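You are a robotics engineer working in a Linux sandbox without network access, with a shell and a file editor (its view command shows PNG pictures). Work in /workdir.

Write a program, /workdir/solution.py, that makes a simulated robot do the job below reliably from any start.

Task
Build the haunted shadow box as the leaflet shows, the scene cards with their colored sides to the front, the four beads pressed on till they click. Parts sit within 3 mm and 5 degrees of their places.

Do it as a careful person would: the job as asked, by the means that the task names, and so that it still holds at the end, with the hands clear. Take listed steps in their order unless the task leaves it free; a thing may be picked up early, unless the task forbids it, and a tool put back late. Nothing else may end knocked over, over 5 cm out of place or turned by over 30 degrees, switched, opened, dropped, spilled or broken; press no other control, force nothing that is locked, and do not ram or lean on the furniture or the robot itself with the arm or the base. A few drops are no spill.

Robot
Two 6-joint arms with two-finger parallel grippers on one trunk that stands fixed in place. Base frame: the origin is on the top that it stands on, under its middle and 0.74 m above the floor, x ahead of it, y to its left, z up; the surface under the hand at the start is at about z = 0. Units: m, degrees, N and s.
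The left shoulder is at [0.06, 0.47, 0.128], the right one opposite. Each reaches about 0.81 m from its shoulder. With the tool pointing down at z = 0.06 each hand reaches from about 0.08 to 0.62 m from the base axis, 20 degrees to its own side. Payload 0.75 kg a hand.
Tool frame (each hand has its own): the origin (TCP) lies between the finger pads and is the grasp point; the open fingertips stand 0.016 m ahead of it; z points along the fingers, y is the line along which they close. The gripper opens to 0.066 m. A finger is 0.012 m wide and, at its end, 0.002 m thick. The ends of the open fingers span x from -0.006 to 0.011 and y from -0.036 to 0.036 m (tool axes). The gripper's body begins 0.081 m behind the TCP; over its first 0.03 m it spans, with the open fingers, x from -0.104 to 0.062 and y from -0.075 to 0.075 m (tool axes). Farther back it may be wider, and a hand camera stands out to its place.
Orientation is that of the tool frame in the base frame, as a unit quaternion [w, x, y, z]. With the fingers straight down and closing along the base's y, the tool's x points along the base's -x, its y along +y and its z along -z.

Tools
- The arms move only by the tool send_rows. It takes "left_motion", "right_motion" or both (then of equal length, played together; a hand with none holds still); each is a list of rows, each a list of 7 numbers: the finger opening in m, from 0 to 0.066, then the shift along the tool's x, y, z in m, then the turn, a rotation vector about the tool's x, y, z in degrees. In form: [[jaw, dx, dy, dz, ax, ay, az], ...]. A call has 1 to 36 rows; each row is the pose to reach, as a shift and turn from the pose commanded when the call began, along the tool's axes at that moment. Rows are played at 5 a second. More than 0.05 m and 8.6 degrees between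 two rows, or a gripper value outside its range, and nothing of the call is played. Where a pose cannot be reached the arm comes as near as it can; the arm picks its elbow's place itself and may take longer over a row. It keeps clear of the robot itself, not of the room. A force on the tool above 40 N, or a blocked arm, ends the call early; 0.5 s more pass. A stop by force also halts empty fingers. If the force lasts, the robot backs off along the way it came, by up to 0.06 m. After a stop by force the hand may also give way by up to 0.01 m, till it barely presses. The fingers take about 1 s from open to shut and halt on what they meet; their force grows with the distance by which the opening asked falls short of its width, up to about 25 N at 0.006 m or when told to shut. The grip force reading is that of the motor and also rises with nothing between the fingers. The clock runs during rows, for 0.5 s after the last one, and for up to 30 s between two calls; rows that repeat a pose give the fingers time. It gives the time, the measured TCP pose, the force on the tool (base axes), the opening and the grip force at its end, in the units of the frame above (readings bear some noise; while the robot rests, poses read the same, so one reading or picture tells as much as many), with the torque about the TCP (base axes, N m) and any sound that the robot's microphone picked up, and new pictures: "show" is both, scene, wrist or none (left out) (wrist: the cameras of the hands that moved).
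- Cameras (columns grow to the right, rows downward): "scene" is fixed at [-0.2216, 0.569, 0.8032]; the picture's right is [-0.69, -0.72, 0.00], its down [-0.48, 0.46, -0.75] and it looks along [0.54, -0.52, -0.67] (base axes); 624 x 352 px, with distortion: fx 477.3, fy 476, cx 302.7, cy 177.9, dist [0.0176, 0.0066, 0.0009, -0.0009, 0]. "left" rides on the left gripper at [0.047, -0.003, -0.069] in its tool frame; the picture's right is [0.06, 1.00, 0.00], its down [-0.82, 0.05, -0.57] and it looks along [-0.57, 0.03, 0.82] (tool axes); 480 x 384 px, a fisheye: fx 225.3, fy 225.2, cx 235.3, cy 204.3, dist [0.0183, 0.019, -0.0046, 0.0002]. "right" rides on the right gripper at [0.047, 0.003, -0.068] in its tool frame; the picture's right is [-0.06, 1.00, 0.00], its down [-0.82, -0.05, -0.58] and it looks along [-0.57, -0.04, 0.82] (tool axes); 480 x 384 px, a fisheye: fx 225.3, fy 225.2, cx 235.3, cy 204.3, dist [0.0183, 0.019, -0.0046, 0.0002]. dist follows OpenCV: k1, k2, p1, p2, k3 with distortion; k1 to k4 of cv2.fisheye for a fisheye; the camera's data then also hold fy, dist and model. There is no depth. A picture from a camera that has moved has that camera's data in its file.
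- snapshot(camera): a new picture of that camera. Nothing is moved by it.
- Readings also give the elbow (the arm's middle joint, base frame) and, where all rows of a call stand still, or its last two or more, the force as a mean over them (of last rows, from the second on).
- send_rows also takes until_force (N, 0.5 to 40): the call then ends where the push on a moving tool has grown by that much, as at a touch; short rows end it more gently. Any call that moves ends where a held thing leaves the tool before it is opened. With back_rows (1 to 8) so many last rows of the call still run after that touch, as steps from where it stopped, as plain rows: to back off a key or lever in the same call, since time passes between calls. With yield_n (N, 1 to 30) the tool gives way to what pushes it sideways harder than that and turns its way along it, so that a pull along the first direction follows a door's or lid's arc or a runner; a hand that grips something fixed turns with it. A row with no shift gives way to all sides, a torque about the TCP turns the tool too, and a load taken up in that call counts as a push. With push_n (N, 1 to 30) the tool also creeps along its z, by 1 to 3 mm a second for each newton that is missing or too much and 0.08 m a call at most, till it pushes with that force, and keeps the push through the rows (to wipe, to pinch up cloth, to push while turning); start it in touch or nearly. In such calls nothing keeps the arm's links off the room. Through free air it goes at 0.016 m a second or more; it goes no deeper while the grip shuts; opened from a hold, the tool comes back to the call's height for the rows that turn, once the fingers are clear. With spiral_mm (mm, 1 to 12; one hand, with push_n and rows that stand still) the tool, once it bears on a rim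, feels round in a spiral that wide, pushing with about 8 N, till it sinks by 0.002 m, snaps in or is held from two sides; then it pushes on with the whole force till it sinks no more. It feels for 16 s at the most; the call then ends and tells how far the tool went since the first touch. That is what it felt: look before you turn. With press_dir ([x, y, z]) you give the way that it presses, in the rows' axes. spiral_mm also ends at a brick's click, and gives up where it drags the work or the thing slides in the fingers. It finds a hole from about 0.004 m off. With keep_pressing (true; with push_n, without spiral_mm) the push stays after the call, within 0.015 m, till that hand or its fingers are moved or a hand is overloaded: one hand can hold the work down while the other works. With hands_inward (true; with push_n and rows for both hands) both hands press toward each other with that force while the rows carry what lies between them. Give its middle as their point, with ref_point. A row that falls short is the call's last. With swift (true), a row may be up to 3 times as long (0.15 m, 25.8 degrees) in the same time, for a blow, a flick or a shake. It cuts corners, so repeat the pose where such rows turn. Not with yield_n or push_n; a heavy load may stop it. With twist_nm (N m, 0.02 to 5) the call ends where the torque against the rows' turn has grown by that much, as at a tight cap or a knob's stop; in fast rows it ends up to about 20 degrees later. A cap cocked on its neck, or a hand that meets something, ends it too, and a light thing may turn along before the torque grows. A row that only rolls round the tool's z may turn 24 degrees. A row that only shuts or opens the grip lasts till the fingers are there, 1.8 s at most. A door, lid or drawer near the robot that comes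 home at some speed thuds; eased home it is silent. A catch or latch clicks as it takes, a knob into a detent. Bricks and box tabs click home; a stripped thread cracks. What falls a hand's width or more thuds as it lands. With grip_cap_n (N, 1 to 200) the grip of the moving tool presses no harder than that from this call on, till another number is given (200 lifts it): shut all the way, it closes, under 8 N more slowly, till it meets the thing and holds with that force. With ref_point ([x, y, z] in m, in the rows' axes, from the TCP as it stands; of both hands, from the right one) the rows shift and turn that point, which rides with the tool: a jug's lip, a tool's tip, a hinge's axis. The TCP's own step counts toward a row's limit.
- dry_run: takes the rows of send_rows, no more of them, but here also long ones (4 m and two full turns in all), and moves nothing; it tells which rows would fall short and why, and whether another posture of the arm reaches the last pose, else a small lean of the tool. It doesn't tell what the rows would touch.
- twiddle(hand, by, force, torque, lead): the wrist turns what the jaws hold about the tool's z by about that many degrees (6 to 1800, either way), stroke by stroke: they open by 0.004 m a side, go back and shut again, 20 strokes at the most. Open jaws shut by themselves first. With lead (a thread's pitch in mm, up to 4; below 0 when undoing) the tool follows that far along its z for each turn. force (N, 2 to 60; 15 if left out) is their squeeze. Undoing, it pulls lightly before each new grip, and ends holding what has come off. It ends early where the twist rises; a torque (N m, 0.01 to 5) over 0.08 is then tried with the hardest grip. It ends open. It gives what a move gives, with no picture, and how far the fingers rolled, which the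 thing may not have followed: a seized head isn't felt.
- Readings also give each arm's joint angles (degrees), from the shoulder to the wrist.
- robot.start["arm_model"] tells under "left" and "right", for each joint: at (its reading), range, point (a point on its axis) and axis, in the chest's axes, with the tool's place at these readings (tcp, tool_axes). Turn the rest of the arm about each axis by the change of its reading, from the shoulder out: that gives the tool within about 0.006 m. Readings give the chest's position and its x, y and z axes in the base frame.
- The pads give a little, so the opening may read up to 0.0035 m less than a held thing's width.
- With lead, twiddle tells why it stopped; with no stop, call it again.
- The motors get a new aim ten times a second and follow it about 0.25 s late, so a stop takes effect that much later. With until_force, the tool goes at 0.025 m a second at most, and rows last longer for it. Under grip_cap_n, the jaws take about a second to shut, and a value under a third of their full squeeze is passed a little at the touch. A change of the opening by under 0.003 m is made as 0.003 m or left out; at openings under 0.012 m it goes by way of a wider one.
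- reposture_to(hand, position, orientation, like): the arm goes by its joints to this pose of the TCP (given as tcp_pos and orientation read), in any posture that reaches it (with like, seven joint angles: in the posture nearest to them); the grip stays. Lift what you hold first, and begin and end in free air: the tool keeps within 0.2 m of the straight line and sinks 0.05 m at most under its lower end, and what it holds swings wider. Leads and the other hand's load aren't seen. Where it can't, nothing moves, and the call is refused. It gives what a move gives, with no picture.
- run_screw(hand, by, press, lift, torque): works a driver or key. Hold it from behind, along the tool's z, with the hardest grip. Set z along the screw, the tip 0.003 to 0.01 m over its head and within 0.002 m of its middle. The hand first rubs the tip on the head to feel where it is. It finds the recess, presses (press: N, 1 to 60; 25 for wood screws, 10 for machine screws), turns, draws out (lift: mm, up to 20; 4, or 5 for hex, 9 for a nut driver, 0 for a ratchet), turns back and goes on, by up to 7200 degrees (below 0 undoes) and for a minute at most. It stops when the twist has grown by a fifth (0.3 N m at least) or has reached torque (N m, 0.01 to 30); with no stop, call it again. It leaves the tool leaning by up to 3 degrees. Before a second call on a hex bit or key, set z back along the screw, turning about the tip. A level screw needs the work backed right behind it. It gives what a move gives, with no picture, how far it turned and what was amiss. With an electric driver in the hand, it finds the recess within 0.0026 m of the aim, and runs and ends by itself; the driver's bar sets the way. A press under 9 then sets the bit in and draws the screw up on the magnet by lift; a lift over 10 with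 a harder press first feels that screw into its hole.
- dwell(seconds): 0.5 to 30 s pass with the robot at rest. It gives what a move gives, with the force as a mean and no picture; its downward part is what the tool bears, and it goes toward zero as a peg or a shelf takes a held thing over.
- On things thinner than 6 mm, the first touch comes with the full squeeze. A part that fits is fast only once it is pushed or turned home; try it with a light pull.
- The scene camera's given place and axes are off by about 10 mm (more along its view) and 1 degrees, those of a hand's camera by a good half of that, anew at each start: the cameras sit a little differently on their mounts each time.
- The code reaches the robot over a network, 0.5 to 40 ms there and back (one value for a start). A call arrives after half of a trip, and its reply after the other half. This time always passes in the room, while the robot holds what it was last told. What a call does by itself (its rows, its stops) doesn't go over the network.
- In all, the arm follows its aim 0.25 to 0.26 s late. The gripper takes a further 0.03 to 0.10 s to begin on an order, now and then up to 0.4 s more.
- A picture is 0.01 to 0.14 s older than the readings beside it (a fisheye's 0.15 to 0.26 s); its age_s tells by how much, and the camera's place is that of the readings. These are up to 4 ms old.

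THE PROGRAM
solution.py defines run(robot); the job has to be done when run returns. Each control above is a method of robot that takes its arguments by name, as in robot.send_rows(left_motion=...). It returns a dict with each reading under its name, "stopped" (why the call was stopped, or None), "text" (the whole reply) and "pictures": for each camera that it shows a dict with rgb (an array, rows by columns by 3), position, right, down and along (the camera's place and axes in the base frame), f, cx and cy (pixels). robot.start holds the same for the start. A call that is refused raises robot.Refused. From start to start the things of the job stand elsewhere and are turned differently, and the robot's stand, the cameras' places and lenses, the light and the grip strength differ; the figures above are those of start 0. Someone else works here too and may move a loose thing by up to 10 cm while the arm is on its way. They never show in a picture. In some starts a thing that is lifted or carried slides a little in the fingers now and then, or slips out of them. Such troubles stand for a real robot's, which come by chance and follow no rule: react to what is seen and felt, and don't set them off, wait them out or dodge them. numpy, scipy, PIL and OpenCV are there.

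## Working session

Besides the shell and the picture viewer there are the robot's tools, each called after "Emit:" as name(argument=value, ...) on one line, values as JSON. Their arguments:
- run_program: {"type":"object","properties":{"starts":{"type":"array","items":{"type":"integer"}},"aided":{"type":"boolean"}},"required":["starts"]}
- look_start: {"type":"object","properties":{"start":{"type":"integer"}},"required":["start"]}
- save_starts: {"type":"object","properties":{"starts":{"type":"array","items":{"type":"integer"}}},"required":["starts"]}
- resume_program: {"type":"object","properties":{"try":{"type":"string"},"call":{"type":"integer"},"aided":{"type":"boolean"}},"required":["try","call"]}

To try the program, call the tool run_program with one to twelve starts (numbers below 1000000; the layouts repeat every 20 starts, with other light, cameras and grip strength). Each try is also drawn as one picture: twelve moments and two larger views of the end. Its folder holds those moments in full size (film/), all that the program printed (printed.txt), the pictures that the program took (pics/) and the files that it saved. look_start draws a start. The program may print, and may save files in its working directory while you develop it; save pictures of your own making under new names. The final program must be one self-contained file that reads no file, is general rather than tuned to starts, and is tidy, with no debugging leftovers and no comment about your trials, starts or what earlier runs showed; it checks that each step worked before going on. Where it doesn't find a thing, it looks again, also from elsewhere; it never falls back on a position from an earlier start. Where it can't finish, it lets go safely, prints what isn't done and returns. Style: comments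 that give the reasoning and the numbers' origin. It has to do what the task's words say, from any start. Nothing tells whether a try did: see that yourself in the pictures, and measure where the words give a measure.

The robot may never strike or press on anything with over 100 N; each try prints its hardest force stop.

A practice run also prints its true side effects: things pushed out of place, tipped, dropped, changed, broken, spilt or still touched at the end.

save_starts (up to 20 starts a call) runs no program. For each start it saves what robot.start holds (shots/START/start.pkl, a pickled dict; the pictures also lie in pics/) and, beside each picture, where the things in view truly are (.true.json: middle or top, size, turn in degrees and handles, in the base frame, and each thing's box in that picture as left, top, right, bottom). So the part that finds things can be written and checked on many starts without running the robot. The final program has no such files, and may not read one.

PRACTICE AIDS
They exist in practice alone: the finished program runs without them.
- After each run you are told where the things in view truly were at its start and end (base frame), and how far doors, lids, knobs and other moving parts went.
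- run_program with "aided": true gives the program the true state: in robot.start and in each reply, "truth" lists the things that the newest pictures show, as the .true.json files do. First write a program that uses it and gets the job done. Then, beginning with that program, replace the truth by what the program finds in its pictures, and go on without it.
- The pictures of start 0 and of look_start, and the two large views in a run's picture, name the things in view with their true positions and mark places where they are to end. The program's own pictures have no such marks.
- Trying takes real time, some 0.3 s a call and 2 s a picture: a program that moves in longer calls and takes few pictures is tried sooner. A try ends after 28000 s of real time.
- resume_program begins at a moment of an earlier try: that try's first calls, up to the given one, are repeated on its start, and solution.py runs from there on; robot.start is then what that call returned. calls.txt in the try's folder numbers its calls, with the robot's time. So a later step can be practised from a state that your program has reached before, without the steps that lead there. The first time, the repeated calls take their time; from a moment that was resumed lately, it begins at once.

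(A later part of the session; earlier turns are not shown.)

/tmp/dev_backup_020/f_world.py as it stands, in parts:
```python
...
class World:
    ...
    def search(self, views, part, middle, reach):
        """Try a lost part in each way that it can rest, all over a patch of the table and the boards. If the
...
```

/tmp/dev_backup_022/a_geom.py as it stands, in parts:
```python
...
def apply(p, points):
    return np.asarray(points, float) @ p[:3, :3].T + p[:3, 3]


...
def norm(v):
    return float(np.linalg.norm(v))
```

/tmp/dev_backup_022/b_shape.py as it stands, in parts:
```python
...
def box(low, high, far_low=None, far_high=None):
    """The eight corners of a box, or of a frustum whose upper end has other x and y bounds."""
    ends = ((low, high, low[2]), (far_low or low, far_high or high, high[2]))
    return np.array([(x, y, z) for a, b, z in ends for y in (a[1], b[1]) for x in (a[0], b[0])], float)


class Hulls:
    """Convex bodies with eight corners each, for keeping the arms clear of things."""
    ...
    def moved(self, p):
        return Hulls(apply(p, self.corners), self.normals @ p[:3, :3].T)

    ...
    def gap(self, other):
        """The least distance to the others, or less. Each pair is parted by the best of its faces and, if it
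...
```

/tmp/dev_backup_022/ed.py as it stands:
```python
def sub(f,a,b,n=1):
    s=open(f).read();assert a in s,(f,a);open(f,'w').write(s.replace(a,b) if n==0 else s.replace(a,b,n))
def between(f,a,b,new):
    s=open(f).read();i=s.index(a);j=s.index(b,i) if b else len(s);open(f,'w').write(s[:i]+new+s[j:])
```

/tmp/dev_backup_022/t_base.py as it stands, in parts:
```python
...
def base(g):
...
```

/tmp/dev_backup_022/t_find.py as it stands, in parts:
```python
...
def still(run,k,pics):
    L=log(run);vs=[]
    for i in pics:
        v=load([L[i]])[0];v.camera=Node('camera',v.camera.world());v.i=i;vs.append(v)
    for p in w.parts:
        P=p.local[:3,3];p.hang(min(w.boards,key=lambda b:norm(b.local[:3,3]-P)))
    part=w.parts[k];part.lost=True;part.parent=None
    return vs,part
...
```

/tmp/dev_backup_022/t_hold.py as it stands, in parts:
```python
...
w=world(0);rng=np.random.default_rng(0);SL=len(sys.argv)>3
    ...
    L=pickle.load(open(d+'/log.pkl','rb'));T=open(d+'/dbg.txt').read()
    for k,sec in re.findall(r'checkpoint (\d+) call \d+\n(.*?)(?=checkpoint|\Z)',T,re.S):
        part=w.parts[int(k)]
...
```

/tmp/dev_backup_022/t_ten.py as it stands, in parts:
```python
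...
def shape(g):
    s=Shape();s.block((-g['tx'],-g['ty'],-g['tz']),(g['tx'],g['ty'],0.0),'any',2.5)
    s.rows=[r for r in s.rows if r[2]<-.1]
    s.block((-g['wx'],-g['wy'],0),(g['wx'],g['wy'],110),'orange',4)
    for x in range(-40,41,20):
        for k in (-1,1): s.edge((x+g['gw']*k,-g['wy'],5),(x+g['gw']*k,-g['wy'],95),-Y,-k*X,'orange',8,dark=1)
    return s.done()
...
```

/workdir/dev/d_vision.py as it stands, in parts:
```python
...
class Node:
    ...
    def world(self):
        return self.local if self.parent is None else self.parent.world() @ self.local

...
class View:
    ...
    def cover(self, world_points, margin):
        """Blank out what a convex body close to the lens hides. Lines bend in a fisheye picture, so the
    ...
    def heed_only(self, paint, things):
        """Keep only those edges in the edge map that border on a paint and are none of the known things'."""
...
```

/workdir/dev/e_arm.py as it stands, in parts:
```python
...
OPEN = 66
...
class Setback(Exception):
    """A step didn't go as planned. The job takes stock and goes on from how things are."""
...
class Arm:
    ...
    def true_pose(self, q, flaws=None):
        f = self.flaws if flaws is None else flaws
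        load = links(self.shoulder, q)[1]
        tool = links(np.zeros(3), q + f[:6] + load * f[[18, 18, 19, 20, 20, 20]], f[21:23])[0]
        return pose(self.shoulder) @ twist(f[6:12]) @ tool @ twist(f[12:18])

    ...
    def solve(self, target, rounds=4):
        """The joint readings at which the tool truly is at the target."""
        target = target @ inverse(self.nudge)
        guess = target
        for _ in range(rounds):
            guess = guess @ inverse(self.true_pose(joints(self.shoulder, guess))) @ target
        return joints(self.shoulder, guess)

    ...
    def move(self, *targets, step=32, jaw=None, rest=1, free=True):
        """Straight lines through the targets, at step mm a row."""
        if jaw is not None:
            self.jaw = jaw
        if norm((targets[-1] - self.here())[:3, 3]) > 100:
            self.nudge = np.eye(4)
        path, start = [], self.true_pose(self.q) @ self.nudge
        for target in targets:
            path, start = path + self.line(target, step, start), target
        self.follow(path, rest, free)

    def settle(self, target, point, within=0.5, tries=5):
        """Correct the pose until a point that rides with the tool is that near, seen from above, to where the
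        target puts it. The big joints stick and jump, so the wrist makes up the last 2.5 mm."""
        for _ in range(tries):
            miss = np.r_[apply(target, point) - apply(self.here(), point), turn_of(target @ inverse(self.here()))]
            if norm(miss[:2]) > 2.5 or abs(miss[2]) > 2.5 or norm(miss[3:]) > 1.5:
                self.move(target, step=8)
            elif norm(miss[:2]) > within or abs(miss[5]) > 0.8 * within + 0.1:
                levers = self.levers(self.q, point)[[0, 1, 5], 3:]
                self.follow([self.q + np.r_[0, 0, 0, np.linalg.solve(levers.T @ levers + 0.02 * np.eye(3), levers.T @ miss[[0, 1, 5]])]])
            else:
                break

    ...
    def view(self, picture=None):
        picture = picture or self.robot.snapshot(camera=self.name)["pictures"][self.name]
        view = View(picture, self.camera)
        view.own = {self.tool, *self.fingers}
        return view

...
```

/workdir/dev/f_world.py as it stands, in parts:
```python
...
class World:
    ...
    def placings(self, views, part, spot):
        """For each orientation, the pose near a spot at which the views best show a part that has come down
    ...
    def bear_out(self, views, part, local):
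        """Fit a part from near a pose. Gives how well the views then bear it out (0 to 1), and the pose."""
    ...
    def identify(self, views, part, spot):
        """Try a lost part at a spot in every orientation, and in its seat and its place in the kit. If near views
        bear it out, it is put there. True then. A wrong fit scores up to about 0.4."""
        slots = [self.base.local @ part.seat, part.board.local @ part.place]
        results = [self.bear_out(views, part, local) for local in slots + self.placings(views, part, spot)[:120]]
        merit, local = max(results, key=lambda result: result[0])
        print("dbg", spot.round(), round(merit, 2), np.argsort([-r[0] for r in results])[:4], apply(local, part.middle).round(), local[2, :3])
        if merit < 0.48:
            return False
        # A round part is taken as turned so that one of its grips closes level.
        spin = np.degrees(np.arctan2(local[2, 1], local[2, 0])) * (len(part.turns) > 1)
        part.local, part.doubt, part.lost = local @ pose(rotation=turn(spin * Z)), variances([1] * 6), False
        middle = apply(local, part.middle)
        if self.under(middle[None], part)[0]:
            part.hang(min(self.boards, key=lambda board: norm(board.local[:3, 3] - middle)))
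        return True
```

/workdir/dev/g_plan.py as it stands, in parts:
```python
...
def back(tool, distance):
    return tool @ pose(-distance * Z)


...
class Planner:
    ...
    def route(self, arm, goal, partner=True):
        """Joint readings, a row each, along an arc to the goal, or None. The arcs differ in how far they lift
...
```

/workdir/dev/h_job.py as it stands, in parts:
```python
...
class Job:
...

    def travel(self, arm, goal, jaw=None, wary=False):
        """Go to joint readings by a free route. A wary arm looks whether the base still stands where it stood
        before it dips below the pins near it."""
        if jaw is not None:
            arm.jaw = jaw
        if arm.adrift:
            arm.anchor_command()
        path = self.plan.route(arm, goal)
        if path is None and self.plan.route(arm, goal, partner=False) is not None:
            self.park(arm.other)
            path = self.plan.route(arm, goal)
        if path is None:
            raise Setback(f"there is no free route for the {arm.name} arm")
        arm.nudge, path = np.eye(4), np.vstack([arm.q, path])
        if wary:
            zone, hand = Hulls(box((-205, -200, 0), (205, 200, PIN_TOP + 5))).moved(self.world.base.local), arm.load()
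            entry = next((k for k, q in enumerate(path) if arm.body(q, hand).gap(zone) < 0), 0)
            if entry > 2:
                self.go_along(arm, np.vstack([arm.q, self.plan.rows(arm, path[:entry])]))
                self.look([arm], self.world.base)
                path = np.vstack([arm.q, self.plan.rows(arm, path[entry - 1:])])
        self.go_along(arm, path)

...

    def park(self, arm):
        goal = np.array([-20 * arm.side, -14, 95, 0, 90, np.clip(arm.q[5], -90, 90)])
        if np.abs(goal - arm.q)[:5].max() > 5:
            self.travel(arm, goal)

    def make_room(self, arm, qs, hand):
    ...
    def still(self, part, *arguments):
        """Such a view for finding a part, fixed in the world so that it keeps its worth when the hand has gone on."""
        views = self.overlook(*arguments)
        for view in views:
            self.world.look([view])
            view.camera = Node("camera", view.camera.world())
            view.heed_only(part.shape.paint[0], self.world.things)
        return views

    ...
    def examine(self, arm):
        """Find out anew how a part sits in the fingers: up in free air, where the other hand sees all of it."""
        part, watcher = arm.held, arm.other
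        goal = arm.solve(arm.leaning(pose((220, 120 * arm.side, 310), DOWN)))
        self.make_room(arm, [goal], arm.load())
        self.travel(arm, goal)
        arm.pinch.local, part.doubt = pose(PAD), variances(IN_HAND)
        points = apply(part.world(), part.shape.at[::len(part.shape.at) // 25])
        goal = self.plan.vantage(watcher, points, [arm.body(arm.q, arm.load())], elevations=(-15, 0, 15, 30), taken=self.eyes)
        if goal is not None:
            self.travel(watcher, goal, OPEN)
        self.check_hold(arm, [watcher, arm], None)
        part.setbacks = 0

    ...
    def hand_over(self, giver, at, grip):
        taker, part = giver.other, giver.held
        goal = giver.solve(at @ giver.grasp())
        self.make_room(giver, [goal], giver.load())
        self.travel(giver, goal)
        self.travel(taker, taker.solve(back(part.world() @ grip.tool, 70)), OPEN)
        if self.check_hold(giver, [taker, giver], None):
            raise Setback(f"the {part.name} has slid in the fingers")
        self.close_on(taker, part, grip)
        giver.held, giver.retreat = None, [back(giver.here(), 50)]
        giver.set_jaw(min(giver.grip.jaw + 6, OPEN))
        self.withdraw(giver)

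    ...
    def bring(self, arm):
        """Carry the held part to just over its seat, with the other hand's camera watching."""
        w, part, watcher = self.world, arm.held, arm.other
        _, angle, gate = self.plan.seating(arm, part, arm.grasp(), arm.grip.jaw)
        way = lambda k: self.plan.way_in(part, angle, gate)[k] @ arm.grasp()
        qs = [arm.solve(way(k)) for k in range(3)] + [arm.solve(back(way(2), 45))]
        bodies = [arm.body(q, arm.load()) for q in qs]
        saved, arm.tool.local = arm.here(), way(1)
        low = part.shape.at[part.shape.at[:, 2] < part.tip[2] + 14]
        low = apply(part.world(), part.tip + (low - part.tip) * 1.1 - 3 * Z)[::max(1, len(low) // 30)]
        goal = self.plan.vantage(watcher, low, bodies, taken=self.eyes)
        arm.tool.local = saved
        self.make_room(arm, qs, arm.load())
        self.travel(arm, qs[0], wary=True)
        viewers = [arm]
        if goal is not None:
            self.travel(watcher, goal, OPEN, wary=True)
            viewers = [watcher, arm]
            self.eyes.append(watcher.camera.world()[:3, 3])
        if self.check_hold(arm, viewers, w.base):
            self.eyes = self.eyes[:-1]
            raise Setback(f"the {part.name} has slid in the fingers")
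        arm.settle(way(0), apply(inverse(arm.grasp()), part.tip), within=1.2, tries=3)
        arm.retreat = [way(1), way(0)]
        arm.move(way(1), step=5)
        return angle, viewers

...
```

View /workdir/v/a.png

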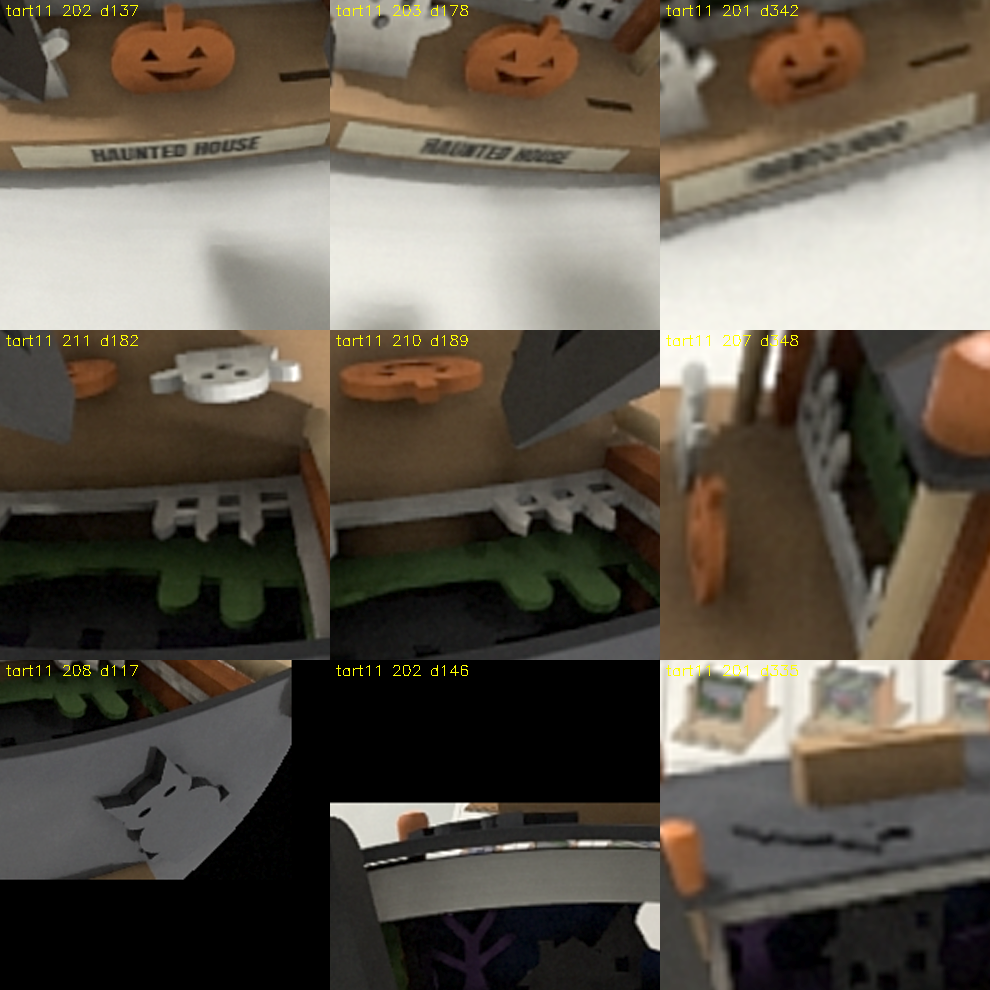

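```bash
cd /workdir; cat dev/c_parts.py; cat dev/b_shape.py; cat dev/a_geom.py
```

```text
from b_shape import *

# The kit's dimensions, measured in pictures. In each frame x runs to the back, y to the left and z up;
# a part's origin lies in the middle of the face that it rests on.
BOARD, DECK = 19, 22  # heights of the rack and the tray, and of the base's top
POST_TOP, PIN_TOP = 133, 146
POSTS = [(x, y) for x in (60, -60) for y in (80, -80)]
TENON = 14  # the length of tenons and tabs, and the depth of slots and sockets
CARD_HEIGHT, WALL_HEIGHT = 108, 110
CARD_COLOURS = ("blue", "purple", "black", "green", "white")  # the leaflet's order, back to front

# Each figure's colour, and the left half of its outline (y, z) from the foot to the crown.
FIGURES = {
    "bat": ("purple", [(14, 0), (15, 8), (22, 12), (27, 10), (28.8, 17.5), (25, 27), (14, 23), (6, 19), (4, 29), (2, 24)]),
    "ghost": ("white", [(16, 0), (13, 19), (17, 21), (19.7, 25), (17.5, 28.7), (12, 25), (10.5, 33.5), (7.5, 38), (3, 40.2)]),
    "pumpkin": ("orange", [(12.5, 0), (16.5, 4), (19, 9), (19.7, 14), (19, 19), (16.5, 24), (13, 27.5), (8, 29), (2.7, 28),
                           (2.7, 35)]),
    "cat": ("black", [(15, 0), (15, 5), (12, 5.5), (12.5, 10), (12, 16), (8.5, 24), (9.6, 30), (8.7, 43), (4, 36.7)]),
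}


def base_shape():
    shape = Shape(box((-105, -100, 0), (105, 100, DECK)), *(box((x - 5, y - 5, 0), (x + 5, y + 5, POST_TOP)) for x, y in POSTS),
                  *(box((x - 3, y - 3, POST_TOP), (x + 3, y + 3, PIN_TOP)) for x, y in POSTS))
    shape.block((-105, -100, 0), (105, 100, DECK), "brown", 8, foot=False)
    for side in (-1, 1):
        shape.slot((0, 80 * side, DECK), 30.35, 7.2, "brown")
        shape.ring(np.array((79, 32 * side, DECK)), 19, "brown", 24, other=(-1, 0), dark=1)
    for y in (-52, 0, 52):
        shape.slot((-85, y, DECK), 2.2, 12.35, "brown")
    for x, y in POSTS:
        shape.rod(np.array((x, y, DECK)), POST_TOP - DECK, 5, "wood", 14)
        shape.rod(np.array((x, y, POST_TOP + 1)), 8, 3, "wood", 3)
        shape.column((x, y, DECK), 5, POST_TOP - DECK)
        shape.solid((x - 2.3, y - 2.3, POST_TOP), (x + 2.3, y + 2.3, PIN_TOP - 1))
    shape.mark([-95, -60, -30, 0, 30, 55, 95], [-92, -60, -30, 0, 30, 60, 92], [DECK], Z, "brown")
    return shape.done()


def board_shape(half_x, half_y):
    shape = Shape(box((-half_x, -half_y, 0), (half_x, half_y, BOARD)))
    shape.block((-half_x, -half_y, 0), (half_x, half_y, BOARD), "wood", 10, foot=False)
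    shape.mark(np.linspace(-1, 1, 5) * (half_x - 8), np.linspace(-1, 1, 5) * (half_y - 8), [BOARD], Z, "wood")
    return shape.done()


def candle_shape():
    shape = Shape(box((-17, -17, 0), (17, 17, 25)), box((-4, -4, 25), (4, 4, 44)))
    shape.rod(np.zeros(3), 25, 18, "white", 6)
    shape.ring(25 * Z, 18, "white", 20)
    shape.ring(np.zeros(3), 18, "white", 20, face=(0, -1))
    shape.rod(30 * Z, 6, 4, "flame", 2)
    shape.column((0, 0, 0), 18, 25)
    shape.solid((-2.5, -2.5, 25), (2.5, 2.5, 43))
    shape.mark([-10, 10], [-10, 10], [25], Z, "white")
    shape.mark([0], [0], [43.5], Z, "flame")
    return shape.done()


def wall_shape():
    """The grooves face -y. They are 3.6 wide and 6 deep, and flare to 7.6 at the top. The tenon's end tapers."""
    top = WALL_HEIGHT
    shape = Shape(box((-50, -7, 0), (50, 7, top)), box((-30, -7, -TENON), (30, 7, 0)))
    shape.edge((-50, 7, top), (50, 7, top), Z, Y, "orange")
    for k in (-1, 1):
        shape.edge((50 * k, -7, top), (50 * k, 7, top), Z, k * X, "orange", 4)
        shape.edge((50 * k, -7, 0), (50 * k, 7, 0), -Z, k * X, "orange", 4)
        shape.edge((-29.4, 6.4 * k, -TENON), (29.4, 6.4 * k, -TENON), -Z, k * Y, "wood", 3)
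        shape.edge((29.4 * k, -6.4, -TENON), (29.4 * k, 6.4, -TENON), -Z, k * X, "wood", 3)
        for j in (-1, 1):
            shape.edge((50 * k, 7 * j, 0), (50 * k, 7 * j, top), k * X, j * Y, "orange", 6, width=14)
            shape.edge((50 * k, 7 * j, 0), (0, 7 * j, 0), -Z, j * Y, "orange")
            shape.edge((30 * k, 7 * j, 0), (30 * k, 7 * j, 2 - TENON), k * X, j * Y, "wood", 3, width=14)
    for x in range(-40, 41, 20):
        for k in (-1, 1):
            shape.edge((x + 1.8 * k, -7, 5), (x + 1.8 * k, -7, top - 12), -Y, -k * X, "orange", 14, dark=1)
            shape.edge((x + 3.8 * k, -7, top), (x + 3.8 * k, -1, top), Z, -k * X, "orange", 4, dark=1)
            shape.edge((x + 3.8 * k, -7, top), (x + 10 * k, -7, top), Z, -Y, "orange", 4)
        shape.edge((x - 3.8, -1, top), (x + 3.8, -1, top), Z, -Y, "orange", 4, dark=1)
    shape.solid((-50, -7, 0), (50, 7, top))
    shape.solid((-29.4, -6.4, -TENON), (29.4, 6.4, 0))
    for k in (-1, 1):
        shape.mark([-30, -10, 10, 30], [7 * k], [20, 55, 90], k * Y, "orange")
    shape.mark([-40, -20, 0, 20, 40], [3], [top], Z, "orange")
    return shape.done()


def card_shape(colour):
    """The coloured side faces -x. All but the blue card are frames, 12 wide at the sides and 16 at the top."""
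    top = CARD_HEIGHT
    shape = Shape(box((-1.5, -78, 0), (1.5, 78, top)))
    shape.block((-1.5, -78, 0), (1.5, 78, top), colour, 6, solid=colour == "blue")
    if colour != "blue":
        shape.plate([(66, 50), (66, 92), (-66, 92), (-66, 50)], 1.5, colour, 7, hole=True, closed=False)
        for low, high in (((-78, 0), (-66, top)), ((66, 0), (78, top)), ((-78, 92), (78, top)), ((-78, 0), (78, 20))):
            shape.solid((-1.5, *low), (1.5, *high))
    shape.mark([-1.5], np.arange(-70, 71, 14), [top - 8], -X, colour)
    shape.mark([-1.5], [-72, 72], [30, 50, 70], -X, colour)
    shape.mark([0], np.arange(-70, 71, 14), [top], Z, colour)
    return shape.done()


def roof_shape():
    shape = Shape(box((-70, -92, 0), (70, 92, 4)), box((-10, -30, 4), (10, 30, 26)))
    shape.block((-70, -92, 0), (70, 92, 4), "slate", 8, foot=False)
    shape.block((-10, -30, 4), (10, 30, 26), "brown", 4)
    shape.slot((0, 0, 26), 2.2, 12.35, "brown")
    for x, y in POSTS:
        shape.ring(np.array([x, y, 4]), 3.9, "slate", 8, other=(-1, 0))
    shape.mark([-55, -30, 30, 55], [-70, -45, 0, 45, 70], [4], Z, "slate")
    shape.mark([-6, 6], [-22, 0, 22], [26], Z, "brown")
    return shape.done()


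def bead_shape():
    """A cap with a rounded shoulder, which shows only as an outline, and a flat dome."""
    shape = Shape(box((-7.5, -7.5, 0), (7.5, 7.5, 18)))
    shape.rod(np.zeros(3), 14, 7.9, "orange", 5)
    shape.ring(np.zeros(3), 7.9, "orange", 16, face=(0, -1))
    shape.ring(14.5 * Z, 7.8, "orange", 16, face=(1, 0.5), width=0)
    shape.ring(17.2 * Z, 6.4, "orange", 16, face=(0.15, 1), other=(1, 0.5))
    shape.column((0, 0, 0), 7.6, 15)
    shape.mark([-3, 3], [-3, 3], [17.5], Z, "orange")
    for way in (X, Y, -X, -Y):
        shape.mark([7.9 * way[0]], [7.9 * way[1]], [4, 11], way, "orange")
    return shape.done()


def figure_shape(name):
    paint, half = FIGURES[name]
    half = [(12, -TENON), (12, 0)] + half
    (wide, waist), high = max(half), max(z for _, z in half)
    crown = max(y for y, z in half if z > high - 9)
    shape = Shape(box((-2, -12, -TENON), (2, 12, 0)), box((-2, -wide, 0), (2, wide, waist + 4)),
                  box((-2, -wide, waist + 4), (2, wide, high), (-2, -crown), (2, crown)))
    shape.plate(half + [(-y, z) for y, z in half[::-1]], 2, paint)
    # The ghost's eyes and mouth are all that stands out when it lies on the white table.
    for y, z in ((-4.5, 30), (4.5, 30), (0, 21)) if name == "ghost" else ():
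        shape.plate([(y + 2.3 * np.cos(a), z + 3.2 * np.sin(a)) for a in np.radians(range(0, 360, 45))], 2, paint, hole=True, dark=1)
    shape.solid((-2, -11.5, -TENON), (2, 11.5, 19))
    shape.solid((-2, -7, 19), (2, 7, half[-1][1] - 2))
    for k in (-1, 1):
        shape.mark([2 * k], [-8, 0, 8], [3, 13], k * X, paint)
    return shape.done()


# A finger, with y measured outward from where its tip touches. The corners of its hull:
FINGER = np.array([(8.3, 0, 16.7), (-1.6, 0, 16.7), (8.3, 2, 16.7), (-1.6, 2, 16.7), (-27.7, 7.2, -55), (21.5, 31.1, -50),
                   (-27.7, 33, -55), (28, 9, -55), (28, 34, -57), (19, 4.5, -35)])


def finger_shape(side):
    """The edges of a finger that its hand's camera sees against the background."""
    mirror = np.array([1, side, 1])
    shape = Shape(mirror * box((-31, 1.5, -55), (26, 33, 16.7), (-2, 0), (8.5, 2)), mirror * box((-33, 1.5, -82), (28, 33, -55)))
    shape.edge((8.25, 0, 16.69), (-1.55, 0, 16.69), -side * Y, Z, "black", 2.2)
    shape.edge((-1.55, 0, 16.69), mirror * (-23.73, 6.13, -44.25), -side * Y, 0.3 * Z - X, "black", 4.2)
    shape.edge(mirror * (8.25, 1.94, 16.69), mirror * (17.53, 22.38, -30), X + 0.3 * Z, side * Y - 0.3 * X, "black", 3.3)
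    shape.mark([3], [2 * side], [10, 0, -10], X - side * Y, "black")
    for z in range(16, -55, -12):
        depth = 22 - z
        corners = mirror * np.array([(-1.6 - 0.36 * depth, 0.08 * depth, z - 12), (8.3 + 0.2 * depth, 2 + 0.44 * depth, z)])
        shape.solid(corners.min(0), corners.max(0))
    return shape.done()


def palm_shape():
    """The rail of the fingers, the camera on +x, the bracket on -x and the wrist."""
    shape = Shape(box((-24, -76, -110), (22, 76, -80)), box((22, -10, -98), (62, 10, -74)), box((-70, -28, -120), (-22, 28, -81)),
                  box((-112, -24, -146), (-55, 24, -95)), box((-55, -22, -140), (22, 22, -110)), box((-36, -36, -232), (36, 36, -140)))
    for corners in shape.hulls.corners:
        shape.solid(corners.min(0), corners.max(0))
    return shape.done()


def room_hulls():
    """The table, the robot's shoulders, its mast, which leans back from its foot, and the wall 650 to the right."""
    return Hulls([box((-500, -1000, -500), (1500, 1000, 0)), box((-15, 395, 0), (135, 545, 300)),
                  box((-15, -545, 0), (135, -395, 300)), box((-52, -52, 0), (52, 52, 100)),
                  box((-35, -32, 100), (32, 32, 560), (-180, -32), (-105, 32)), box((-500, -1000, 0), (1500, -644, 1500))])


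def leaflet_hulls(foot):
    """The leaflet leans back by 25 degrees and is 400 wide and 270 high; this allows for its turn and shift."""
    return Hulls(box((foot, -290, 0), (foot + 300, 270, 285), (foot + 115, -290), (foot + 300, 270)))
from a_geom import *


def box(low, high, far_low=None, far_high=None):
    """The eight corners of a box, or of a frustum whose upper end has other x and y bounds."""
    ends = ((low, high, low[2]), (far_low or low, far_high or high, high[2]))
    return np.array([(x, y, z) for a, b, z in ends for y in (a[1], b[1]) for x in (a[0], b[0])], float)


class Hulls:
    """Convex bodies with eight corners each, for keeping the arms clear of things."""

    FACES = np.array([(0, 1, 3, 2), (4, 5, 7, 6), (0, 1, 5, 4), (2, 3, 7, 6), (0, 2, 6, 4), (1, 3, 7, 5)])
    EDGES = np.array([(0, 1), (0, 2), (0, 4), (1, 5), (2, 6), (3, 7)])  # the other six run alike

    def __init__(self, corners, normals=None):
        self.corners, self.normals = np.array(corners, float).reshape(-1, 8, 3), normals
        if normals is None:
            a, b, c, d = np.moveaxis(self.corners[:, self.FACES], 2, 0)
            normals = unit(np.cross(c - a, d - b))
            self.normals = normals * np.sign((normals * (a - self.corners.mean(1, keepdims=True))).sum(2, keepdims=True))
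        self.levels = (self.normals @ self.corners.transpose(0, 2, 1)).max(2)

    def moved(self, p):
        return Hulls(apply(p, self.corners), self.normals @ p[:3, :3].T)

    @staticmethod
    def join(sets):
        return Hulls(np.vstack([h.corners for h in sets]), np.vstack([h.normals for h in sets]))

    def beyond(self, other):
        heights = other.corners.transpose(1, 0, 2) @ self.normals.transpose(1, 0, 2).reshape(-1, 3).T
        return (heights.min(0).reshape(len(other.corners), 6, -1) - self.levels.T).max(1)

    def gap(self, other):
        """The least distance to the others, or less. Each pair is parted by the best of its faces and, if it
        is close, of the planes along an edge of each."""
        gaps = np.maximum(self.beyond(other), other.beyond(self).T)
        i, j = np.nonzero(gaps < 10)
        if len(i) and gaps.min() > -20:
            a, b = other.corners[i], self.corners[j]
            edges = [c[:, self.EDGES[:, 1]] - c[:, self.EDGES[:, 0]] for c in (a, b)]
            axes = unit(np.cross(edges[0][:, :, None], edges[1][:, None]).reshape(len(i), -1, 3) + 1e-4)
            a, b = a @ axes.transpose(0, 2, 1), b @ axes.transpose(0, 2, 1)
            gaps[i, j] = np.maximum(gaps[i, j], np.maximum(a.min(1) - b.max(1), b.min(1) - a.max(1)).max(1))
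        return gaps.min()


class Shape:
    """What a picture can show of a rigid thing: points along its edges, marks on its faces for their
    colour, and boxes that stand for it where it hides something else. Its hulls enclose it."""

    def __init__(self, *hulls):
        self.rows, self.mark_rows, self.box_rows, self.hulls = [], [], [], Hulls(hulls)

    def sample(self, at, along, face, other, paint, radius=0, dark=0, width=99):
        """A point on the edge between two faces (given by their normals). With a radius, the point lies
        on the axis of a round body and stands for its outline. dark: a hole lies beyond the edge.
        width: that of the narrower face."""
        self.rows.append(np.r_[at, unit(along), unit(face), unit(other), PAINT_NAMES.index(paint), radius, dark, width])

    def edge(self, a, b, face, other, paint, step=5, **more):
        a, b = np.array(a, float), np.array(b, float)
        n = max(1, int(norm(b - a) / step + 0.37))
        for k in range(n):
            self.sample(a + (b - a) * (k + 0.75) / (n + 0.5), b - a, face, other, paint, **more)

    def block(self, low, high, paint, step=5, foot=True, solid=True):
        low, high = np.array(low, float), np.array(high, float)
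        for i in range(3):
            j, k = (i + 1) % 3, (i + 2) % 3
            for sj in (-1, 1):
                for sk in (-1, 1):
                    a = low.copy()
                    a[j], a[k] = (high if sj > 0 else low)[j], (high if sk > 0 else low)[k]
                    b = a.copy()
                    b[i] = high[i]
                    if foot or b[2] > low[2]:
                        self.edge(a, b, sj * np.eye(3)[j], sk * np.eye(3)[k], paint, step,
                                  width=min((high - low)[[j, k]]))
        if solid:
            self.solid(low, high)

    def slot(self, middle, half_x, half_y, paint, step=4):
        """The rim of a rectangular hole in a top face."""
        m = np.array(middle, float)
        for s in (-1, 1):
            for along, across in ((half_x * X, half_y * Y), (half_y * Y, half_x * X)):
                self.edge(m + s * across - along, m + s * across + along, Z, -s * across, paint, step, dark=1)

    def ring(self, middle, radius, paint, n, face=(0, 1), other=(1, 0), **more):
        """A rim round an upright axis. The normals of its two faces are given outward and upward."""
        for a in np.arange(n) * 2 * np.pi / n:
            axes = np.array([(np.cos(a), np.sin(a), 0), Z])
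            self.sample(middle + radius * axes[0], np.cross(Z, axes[0]), face @ axes, other @ axes, paint, **more)

    def rod(self, foot, length, radius, paint, n, top_radius=None):
        """The two side outlines of an upright cylinder or cone."""
        for t in (np.arange(n) + 0.75) / (n + 0.5):
            r = radius if top_radius is None else radius + t * (top_radius - radius)
            for s in (-1, 1):
                self.sample(foot + t * length * Z, Z, Z, Z, paint, radius=s * r)

    def plate(self, outline, half, paint, step=3, hole=False, closed=True, **more):
        """A flat piece across x, 2 * half thick, with an outline that runs anticlockwise in y and z."""
        outline = np.array(outline, float)
        for a, b in list(zip(outline, np.roll(outline, -1, 0)))[:None if closed else -1]:
            out = np.array([0, b[1] - a[1], a[0] - b[0]]) * (-1 if hole else 1)
            for s in (-1, 1):
                self.edge([s * half, *a], [s * half, *b], s * X, out, paint, step, width=2 * half, **more)

    def mark(self, xs, ys, zs, face, paint):
        for at in np.array(np.meshgrid(xs, ys, zs), float).reshape(3, -1).T:
            self.mark_rows.append(np.r_[at, unit(face), PAINT_NAMES.index(paint)])

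    def solid(self, low, high):
        self.box_rows.append((low, high))

    def column(self, foot, radius, height):
        """Boxes that fill an upright cylinder."""
        for x, y in radius * np.array([(0.94, 0.33), (0.7, 0.7), (0.33, 0.94)]):
            self.solid(np.add(foot, (-x, -y, 0)), np.add(foot, (x, y, height)))

    def done(self):
        rows = np.array(self.rows, float).reshape(-1, 16)
        self.at, self.along, self.face, self.other = (rows[:, i:i + 3] for i in (0, 3, 6, 9))
        self.paint, self.radius, self.dark, self.width = rows[:, 12].astype(int), rows[:, 13], rows[:, 14], rows[:, 15]
        self.marks = np.array(self.mark_rows, float).reshape(-1, 7)
        self.boxes = np.array(self.box_rows, float).reshape(-1, 2, 3)
        return self


# Colours against the white table: log(red/green), log(blue/green), the leeway in these two, and the
# least and most brightness.
PAINTS = {
    "brown": (0.25, -0.33, 0.11, 0.10, 1.10),
    "wood": (0.14, -0.26, 0.11, 0.20, 1.30),
    "orange": (0.57, -0.56, 0.22, 0.06, 1.10),
    "slate": (0.00, 0.05, 0.10, 0.08, 0.50),
    "black": (0.03, -0.02, 0.12, 0.00, 0.40),
    "white": (0.03, -0.07, 0.09, 0.27, 2.00),
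    "green": (-0.25, -0.48, 0.19, 0.08, 0.90),
    "blue": (-0.16, 0.41, 0.18, 0.05, 0.80),
    "purple": (0.27, 0.38, 0.18, 0.05, 0.70),
    "flame": (0.16, -0.38, 0.22, 0.25, 1.30),
}
PAINT_NAMES = list(PAINTS)
PAINT_TABLE = np.array(list(PAINTS.values()), np.float32)
import cv2
import numpy as np
from scipy.spatial.transform import Rotation

# Lengths are in mm and angles in degrees; poses are 4x4 matrices.

X, Y, Z = np.eye(3)


def turn(vector):
    """Rotation matrix of a rotation vector in degrees."""
    return cv2.Rodrigues(np.radians(np.asarray(vector, float)))[0]


def turn_of(matrix):
    """Rotation vector in degrees of a rotation matrix or a pose."""
    return Rotation.from_matrix(matrix[:3, :3]).as_rotvec(degrees=True)


def pose(place=(0, 0, 0), rotation=np.eye(3)):
    out = np.eye(4)
    out[:3, :3], out[:3, 3] = rotation, place
    return out


def inverse(p):
    return pose(-p[:3, :3].T @ p[:3, 3], p[:3, :3].T)


def apply(p, points):
    return np.asarray(points, float) @ p[:3, :3].T + p[:3, 3]


def twist(six):
    """Pose of a shift and a rotation vector."""
    return pose(six[:3], turn(six[3:]))


def twist_of(p):
    return np.r_[p[:3, 3], turn_of(p)]


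def unit(v):
    v = np.asarray(v, float)
    return v / (np.linalg.norm(v, axis=-1, keepdims=True) + 1e-12)


def norm(v):
    return float(np.linalg.norm(v))
```

```bash
cd /workdir/dev; cat ed.py; python3 - <<'E'
from ed import *
between('h_job.py','    def travel(','        if jaw is not None:','''    def travel(self, arm, goal, jaw=None, wary=False, alone=False):
        """Go to joint readings by a free route. Unless this arm is to move alone, the other is parked if it bars
        the way. A wary arm looks whether the base still stands where it stood before it dips below the pins near it."""
''')
sub('h_job.py','''        if path is None and self.plan.route(arm, goal, partner=False) is not None:
            self.park(arm.other)
''','''        if path is None and not alone and self.plan.route(arm, goal, partner=False) is not None:
            self.park(arm.other, alone=True)
''')
sub('h_job.py','''    def park(self, arm):
        goal = np.array([-20 * arm.side, -14, 95, 0, 90, np.clip(arm.q[5], -90, 90)])
        if np.abs(goal - arm.q)[:5].max() > 5:
            self.travel(arm, goal)
''','''    def park(self, arm, alone=False):
        goal = np.array([-20 * arm.side, -14, 95, 0, 90, np.clip(arm.q[5], -90, 90)])
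        if np.abs(goal - arm.q)[:5].max() > 5:
            self.travel(arm, goal, alone=alone)

    def join(self, arm, goal, wary=False):
        """Bring an open hand to the other, which stays where it is: by way of its parking place if need be."""
        arm.jaw = OPEN
        if self.plan.route(arm, goal) is None:
            self.park(arm, alone=True)
        self.travel(arm, goal, OPEN, wary, alone=True)
''')
sub('h_job.py','''            self.travel(watcher, goal, OPEN)
        self.check_hold''','''            self.join(watcher, goal)
        self.check_hold''')
sub('h_job.py','''self.travel(taker, taker.solve(back(part.world() @ grip.tool, 70)), OPEN)''','''self.join(taker, taker.solve(back(part.world() @ grip.tool, 70)))''')
sub('h_job.py','''            self.travel(watcher, goal, OPEN, wary=True)
            viewers = [watcher, arm]
            self.eyes.append(watcher.camera.world()[:3, 3])
''','''            self.eyes.append(apply(watcher.true_pose(goal), watcher.camera.local[:3, 3]))
            self.join(watcher, goal, wary=True)
            viewers = [watcher, arm]
''')
sub('e_arm.py','''            if norm(miss[:2]) > 2.5 or abs''','''            if norm(miss[:3]) > 25:
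                raise Setback(f"the {self.name} arm is held up")
            if norm(miss[:2]) > 2.5 or abs''')
sub('f_world.py','''        results = [self.bear_out(views, part, local) for local in slots + self.placings(views, part, spot)[:120]]
        merit, local = max(results, key=lambda result: result[0])
''','''        results = [self.bear_out(views, part, local) for local in slots + self.placings(views, part, spot)[:120]]
        # Outside its slots it cannot be sunk in anything deeper than a fit errs.
        solid = Hulls.join([Hulls(self.room.corners[0])] + [node.shape.cores.moved(node.world()) for node in self.things])
        results[2:] = [result for result in results[2:] if part.shape.cores.moved(result[1]).gap(solid) > -4]
        merit, local = max(results, key=lambda result: result[0])
''')
sub('b_shape.py','''        self.boxes = np.array(self.box_rows, float).reshape(-1, 2, 3)
''','''        self.boxes = np.array(self.box_rows, float).reshape(-1, 2, 3)
        self.cores = Hulls([box(*bounds) for bounds in self.boxes])
''')
sub('b_shape.py','''colour, and boxes that stand for it where it hides something else. Its hulls enclose it."""''','''colour, and boxes that stand for it where it hides something else. Those are its cores, and its hulls
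    enclose it."""''')
sub('h_job.py','''            view.heed_only(''','''            view.cover(apply(self.world.base.local, LETTERING), 0)
            view.heed_only(''')
sub('c_parts.py','''CARD_COLOURS = (''','''LETTERING = box((-105, -30, 6), (-104, 30, 16))  # on the base's front; it would pass for a dark figure
CARD_COLOURS = (''')
E
grep -n "def between" -A6 ed.py; sed -n 16,40p h_job.py; grep -n "ident\|def " t_find.py; cat t_x.py
```

```text
def sub(f,a,b,n=1):
    s=open(f).read();assert a in s,(f,a);open(f,'w').write(s.replace(a,b) if n==0 else s.replace(a,b,n))
def between(f,a,b,new):
    s=open(f).read();i=s.index(a);j=s.index(b,i) if b else len(s);open(f,'w').write(s[:i]+new+s[j:])
3:def between(f,a,b,new):
4-    s=open(f).read();i=s.index(a);j=s.index(b,i) if b else len(s);open(f,'w').write(s[:i]+new+s[j:])
    def travel(self, arm, goal, jaw=None, wary=False, alone=False):
        """Go to joint readings by a free route. Unless this arm is to move alone, the other is parked if it bars
        the way. A wary arm looks whether the base still stands where it stood before it dips below the pins near it."""
        if jaw is not None:
            arm.jaw = jaw
        if arm.adrift:
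            arm.anchor_command()
        path = self.plan.route(arm, goal)
        if path is None and not alone and self.plan.route(arm, goal, partner=False) is not None:
            self.park(arm.other, alone=True)
            path = self.plan.route(arm, goal)
        if path is None:
            raise Setback(f"there is no free route for the {arm.name} arm")
        arm.nudge, path = np.eye(4), np.vstack([arm.q, path])
        if wary:
            zone, hand = Hulls(box((-205, -200, 0), (205, 200, PIN_TOP + 5))).moved(self.world.base.local), arm.load()
            entry = next((k for k, q in enumerate(path) if arm.body(q, hand).gap(zone) < 0), 0)
            if entry > 2:
                self.go_along(arm, np.vstack([arm.q, self.plan.rows(arm, path[:entry])]))
                self.look([arm], self.world.base)
                path = np.vstack([arm.q, self.plan.rows(arm, path[entry - 1:])])
        self.go_along(arm, path)

    @staticmethod
    def go_along(arm, path):
8:def log(run):
11:def still(run,k,pics):
19:def seeing(run,k,a,b,P,near=260):
25:def rectify(v,P,half=35,px=420):
from t_find import *
np.set_printoptions(precision=2)
import multiprocessing as mp,io,contextlib
def st(run,k,pics):
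    vs,part=still(run,k,pics)
    for v in vs: v.heed_only(part.shape.paint[0],w.things)
    return vs,part
def job(c):
    run,k,a,b,P=CASES[c];f=io.StringIO()
    with contextlib.redirect_stdout(f):
        P=np.array(P,float);vs,part=st(run,k,[a,a+1] if c!=6 else [21,25]);S=w.spots(vs,part,P+[30,-60,0])
        for n,spot in enumerate(S[:3]):
            pics=[i for _,i in seeing(run,k,a,b,spot,230)][:3]
            if len(pics)<2: continue
            vs,part=st(run,k,pics);t=time.time();print(run[4:],part.name,n,pics,'off',round(norm(spot-P)),end=' ')
            ok=w.identify(vs,part,spot)
            if ok:
                t1=time.time()-t;pl=Planner(w);cost,arm,g,cnt=pl.first_grip(part);print('    err',round(norm(apply(part.world(),part.middle)-P)),'t',round(t1),'grip',cost,cnt,end=' ')
                try: d=pl.dragging(part);print('drag',d[0],d[1].name,d[2][:3,2],round(time.time()-t))
                except Setback as e: print(e)
    return f.getvalue()
with mp.Pool(2) as p:
    for o in p.imap(job,range(len(CASES))): print(o,end='')
```

```bash
cd /workdir/dev; grep -n "STEP find\|^dbg \[" ../runs/023_start7/dbg.txt | head -8; cat > t_x2.py <<'E'
from t_find import *
np.set_printoptions(precision=2,suppress=True)
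import multiprocessing as mp,io,contextlib,re
def st(run,k,pics):
    vs,part=still(run,k,pics)
    for v in vs: v.cover(apply(w.base.local,LETTERING),0);v.heed_only(part.shape.paint[0],w.things)
    return vs,part
C=eval(sys.argv[1])
def job(c):
    run,k,pics,spot=c;f=io.StringIO()
    with contextlib.redirect_stdout(f):
        vs,part=st(run,k,pics);print(run,part.name,pics,end=' ');ok=w.identify(vs,part,np.array(spot,float))
        if ok:
            part.lost=True;solid=Hulls.join([Hulls(w.room.corners[0])]+[n.shape.cores.moved(n.world()) for n in w.things]);print('   gap',part.shape.cores.moved(part.world()).gap(solid))
    return f.getvalue()
with mp.Pool(2) as p:
    for o in p.imap(job,C): print(o,end='')
E
OMP_NUM_THREADS=1 python3 t_x2.py "[('023_start11',16,[202,203,204],(218,-136,8)),('023_start11',16,[211,212,213],(266,-64,30))]"
```

```text
61:STEP find candle [28] pic 13  
78:dbg [ 322. -400.   27.] 0.81 [111 108   6 110] [ 326. -398.   23.] [-0.03 -0.02 -1.  ]
89:STEP find candle [47] pic 19  
106:dbg [ 338. -400.   27.] 0.71 [17 15 18 19] [ 333. -395.   41.] [-0.03 -0.    1.  ]
756:STEP find ghost [538] pic 165  
768:dbg [250.  32. 145.] 0.76 [10  4  2 11] [230.  16. 140.] [1.   0.01 0.01]
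848:STEP find cat [612] pic 186  
861:dbg [ 218. -152.    8.] 0.77 [36  5 53 32] [ 223. -169.   16.] [ 0.88 -0.1   0.47]
023_start11 cat [202, 203, 204] dbg [ 218. -136.    8.] 0.45 [ 9 18  5 74] [ 219. -153.    9.] [ 0.38  0.87 -0.31]
023_start11 cat [211, 212, 213] dbg [266. -64.  30.] 0.51 [ 7 13  6 16] [268. -82.  36.] [ 0.47  0.86 -0.21]
   gap -3.94705313104825
```

```bash
cd /workdir/dev; cat > t_x3.py <<'E'
from t_find import *
import re,glob,multiprocessing as mp,io,contextlib
np.set_printoptions(precision=2,suppress=True)
def st(run,k,pics):
    vs,part=still(run,k,pics)
    for v in vs: v.cover(apply(w.base.local,LETTERING),0);v.heed_only(part.shape.paint[0],w.things)
    return vs,part
C=[]
for d in sorted(glob.glob('../runs/023_*')):
    k=None;pics=[]
    for l in open(d+'/dbg.txt'):
        m=re.match(r'checkpoint (\d+)',l)
        if m: k=int(m[1])
        m=re.search(r'fit pics \[(\d+)\]',l)
        if m: pics.append(int(m[1]))
        m=re.match(r'dbg \[([^\]]*)\] ([\d.]+) ',l)
        if m and float(m[2])>=.48: C.append((d.split('/')[-1],k,pics[-3:],[float(x) for x in m[1].split()],m[2]))
def job(c):
    run,k,pics,spot,old=c;f=io.StringIO()
    with contextlib.redirect_stdout(f):
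        vs,part=st(run,k,pics);print(run[4:],part.name,old,end=' ');ok=w.identify(vs,part,np.array(spot,float))
        if ok:
            part.lost=True;solid=Hulls.join([Hulls(w.room.corners[0])]+[n.shape.cores.moved(n.world()) for n in w.things]);print('gap',round(part.shape.cores.moved(part.world()).gap(solid),1),end='')
    return re.sub(r'dbg \[[^\]]*\] | \[[ \d]*\]','',f.getvalue().replace('\n',' '))
with mp.Pool(2) as p:
    for o in p.imap(job,C): print(o,flush=True)
E
OMP_NUM_THREADS=1 timeout 560 python3 t_x3.py
```

```text
start10 pumpkin 0.87 0.87 [ 280. -215.   21.] [-1.    0.01 -0.  ] gap 0.2
start10 ghost 0.78 0.78 [ 266. -185.   14.] [0.88 0.14 0.45] gap -1.4
start10 ghost 0.73 0.73 [ 266. -185.   15.] [-0.88 -0.15  0.45] gap -1.0
start10 ghost 0.74 0.74 [ 266. -185.   15.] [-0.88 -0.15  0.45] gap -1.1
start10 ghost 0.74 0.74 [ 266. -185.   14.] [-0.88 -0.15  0.45] gap -1.2
start10 ghost 0.71 0.7 [ 266. -185.   15.] [0.88 0.15 0.45] gap -1.2
start10 ghost 0.65 0.65 [ 261. -182.   13.] [0.9  0.09 0.42] gap -1.1
start10 cat 0.72 0.74 [ 276. -177.   16.] [-0.89 -0.17  0.42] gap -0.1
start10 bat 0.82 0.82 [ 311. -419.   21.] [-1.    0.01  0.03] gap -0.9
start11 pumpkin 0.87 0.87 [190. -88.   2.] [-1.   -0.02  0.01] gap -0.3
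start11 pumpkin 0.89 0.89 [160. -78.   2.] [-1.   -0.03 -0.01] gap -0.7
start11 ghost 0.8 0.8 [ 316. -342.   21.] [-1. -0.  0.] gap -0.3
start11 cat 0.53 0.45 [ 219. -153.    9.] [ 0.38  0.87 -0.31] 
start11 cat 0.63 0.51 [268. -82.  36.] [ 0.47  0.86 -0.21] gap -3.9
start11 bat 0.61 0.61 [ 331. -218.   31.] [ 0.    0.98 -0.21] gap 0.7
start4 ghost 0.8 0.8 [ 332. -199.   21.] [ 1.    0.01 -0.  ] gap -0.4
start4 cat 0.76 0.76 [ 309. -250.   21.] [-1.   -0.01  0.  ] gap -0.2
start4 bat 0.59 0.59 [377. -85. 159.] [-0. -0.  1.] gap 0.3
start5 bead 0.76 0.76 [ 209. -306.   28.] [-0.01 -0.01  1.  ] gap -0.4
start5 pumpkin 0.77 0.77 [220. -62.  24.] [ 1.   -0.02  0.  ] gap 0.2
start5 ghost 0.71 0.7 [187. -81.  24.] [-1.    0.02  0.01] gap 0.0
start5 ghost 0.65 0.65 [184. -80.  24.] [-1.    0.01  0.  ] gap 0.2
start5 ghost 0.76 0.75 [183. -80.  24.] [ 1.   -0.02  0.  ] gap -0.2
start5 ghost 0.7 0.7 [171. -75.  17.] [ 0.79 -0.55 -0.27] gap -0.3
start5 ghost 0.49 0.5 [165. -74.  16.] [-0.78  0.58 -0.24] gap 2.0
start5 ghost 0.61 0.62 [165. -74.  15.] [ 0.85 -0.48 -0.22] gap -0.4
start5 cat 0.74 0.74 [ 159. -135.   14.] [-0.91 -0.01 -0.41] gap -0.0
start5 bat 0.65 0.64 [310. -40. 152.] [ 0.8  -0.01 -0.59] gap 0.2
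start5 bat 0.5 0.49 [310. -40. 151.] [-0.81  0.01 -0.59] gap -0.0
start5 bat 0.61 0.6 [311. -40. 151.] [-0.81  0.01 -0.59] gap 0.0
start5 bat 0.59 0.57 [311. -40. 152.] [-0.81  0.01 -0.58] gap 0.2
start5 bat 0.6 0.6 [311. -40. 151.] [ 0.82 -0.01 -0.57] gap -0.2
start5 bat 0.62 0.62 [311. -40. 151.] [ 0.83  0.   -0.56] gap -0.2
start5 bat 0.63 0.63 [311. -40. 151.] [ 0.83 -0.01 -0.56] gap -0.3
start5 bat 0.62 0.63 [311. -40. 151.] [ 0.83  0.   -0.56] gap -0.2
start5 bat 0.62 0.63 [311. -40. 151.] [ 0.83  0.   -0.56] gap -0.0
start5 bat 0.67 0.68 [312. -39. 151.] [ 0.83  0.01 -0.55] gap -0.1
start5 bat 0.7 0.69 [312. -39. 150.] [ 0.84 -0.   -0.54] gap -0.3
start6 wall 0.84 0.18 [266. 305.  82.] [0.65 0.42 0.63] 
start6 pumpkin 0.9 0.9 [88. -0.  2.] [ 1.   -0.    0.01] gap -0.4
start6 pumpkin 0.93 0.93 [100.   2.   2.] [-1.   -0.01 -0.01] gap -0.4
start6 pumpkin 0.92 0.92 [106.  -0.   2.] [-1.   -0.01 -0.  ] gap -0.6
start6 pumpkin 0.92 0.92 [108.  -2.   2.] [ 1.   -0.01  0.01] gap -0.3
start6 pumpkin 0.88 0.88 [113.   0.   2.] [-1.   -0.   -0.01] gap -0.4
start6 ghost 0.82 0.82 [263.  22. 139.] [ 1.   -0.   -0.01] gap 0.0
start6 bat 0.74 0.74 [ 331. -219.   41.] [-0.   -0.83  0.56] gap -0.0
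start7 candle 0.81 0.74 [ 326. -397.   42.] [-0.04  0.01  1.  ] gap 0.0
start7 candle 0.71 0.71 [ 333. -395.   41.] [-0.03 -0.    1.  ] gap -0.1
start7 ghost 0.76 0.74 [230.  16. 140.] [-1.   -0.01 -0.  ] gap 0.3
start7 cat 0.77 0.75 [ 223. -169.   16.] [ 0.88 -0.1   0.47] gap -0.7
start7 cat 0.76 0.76 [ 229. -163.   14.] [-0.92  0.2   0.34] gap -0.3
start7 cat 0.85 0.85 [ 342. -149.    2.] [-1.    0.01 -0.  ] gap -0.2
start7 cat 0.75 0.75 [ 350. -146.    3.] [ 0.99 -0.1   0.03] gap -0.7
start7 cat 0.81 0.81 [ 356. -147.    3.] [1.   0.04 0.05] gap -0.5
start7 cat 0.75 0.75 [ 362. -145.    5.] [ 0.99 -0.1   0.03] gap 1.1
start7 cat 0.75 0.75 [ 368. -146.    2.] [-1.    0.01  0.  ] gap -0.2
start7 cat 0.79 0.79 [ 364. -147.    3.] [1.   0.06 0.03] gap -0.4
start7 cat 0.81 0.81 [ 361. -148.    3.] [ 1.    0.04 -0.01] gap -0.0
start7 cat 0.83 0.83 [ 367. -146.    3.] [ 1. -0. -0.] gap 0.5
start7 cat 0.84 0.84 [ 372. -146.    2.] [-1.   -0.01  0.  ] gap 0.4
start7 bat 0.77 0.77 [ 369. -282.   21.] [ 1.   -0.01 -0.01] gap 0.2
start8 pumpkin 0.88 0.88 [ 151. -224.    2.] [-1.    0.01  0.01] gap -0.2
start8 ghost 0.57 0.57 [259. -28. 140.] [-1.  0.  0.] gap 0.4
start8 cat 0.78 0.78 [ 268. -249.   32.] [ 0.    0.99 -0.15] gap 1.1
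start8 bat 0.77 0.79 [292.  32. 139.] [-1.    0.01  0.02] gap -0.1
start9 pumpkin 0.79 0.33 [ 291. -209.   31.] [-0.04 -0.2   0.98] 
start9 ghost 0.59 0.59 [225. -63.   2.] [-1.    0.    0.02] gap -0.2
start9 ghost 0.58 0.58 [206. -48.   2.] [-1.  0. -0.] gap 0.3
start9 cat 0.85 0.85 [ 217. -126.    2.] [-1.  0. -0.] gap 0.2
start9 bat 0.64 0.64 [ 352. -209.   21.] [ 1.   -0.01  0.03] gap -0.7
```

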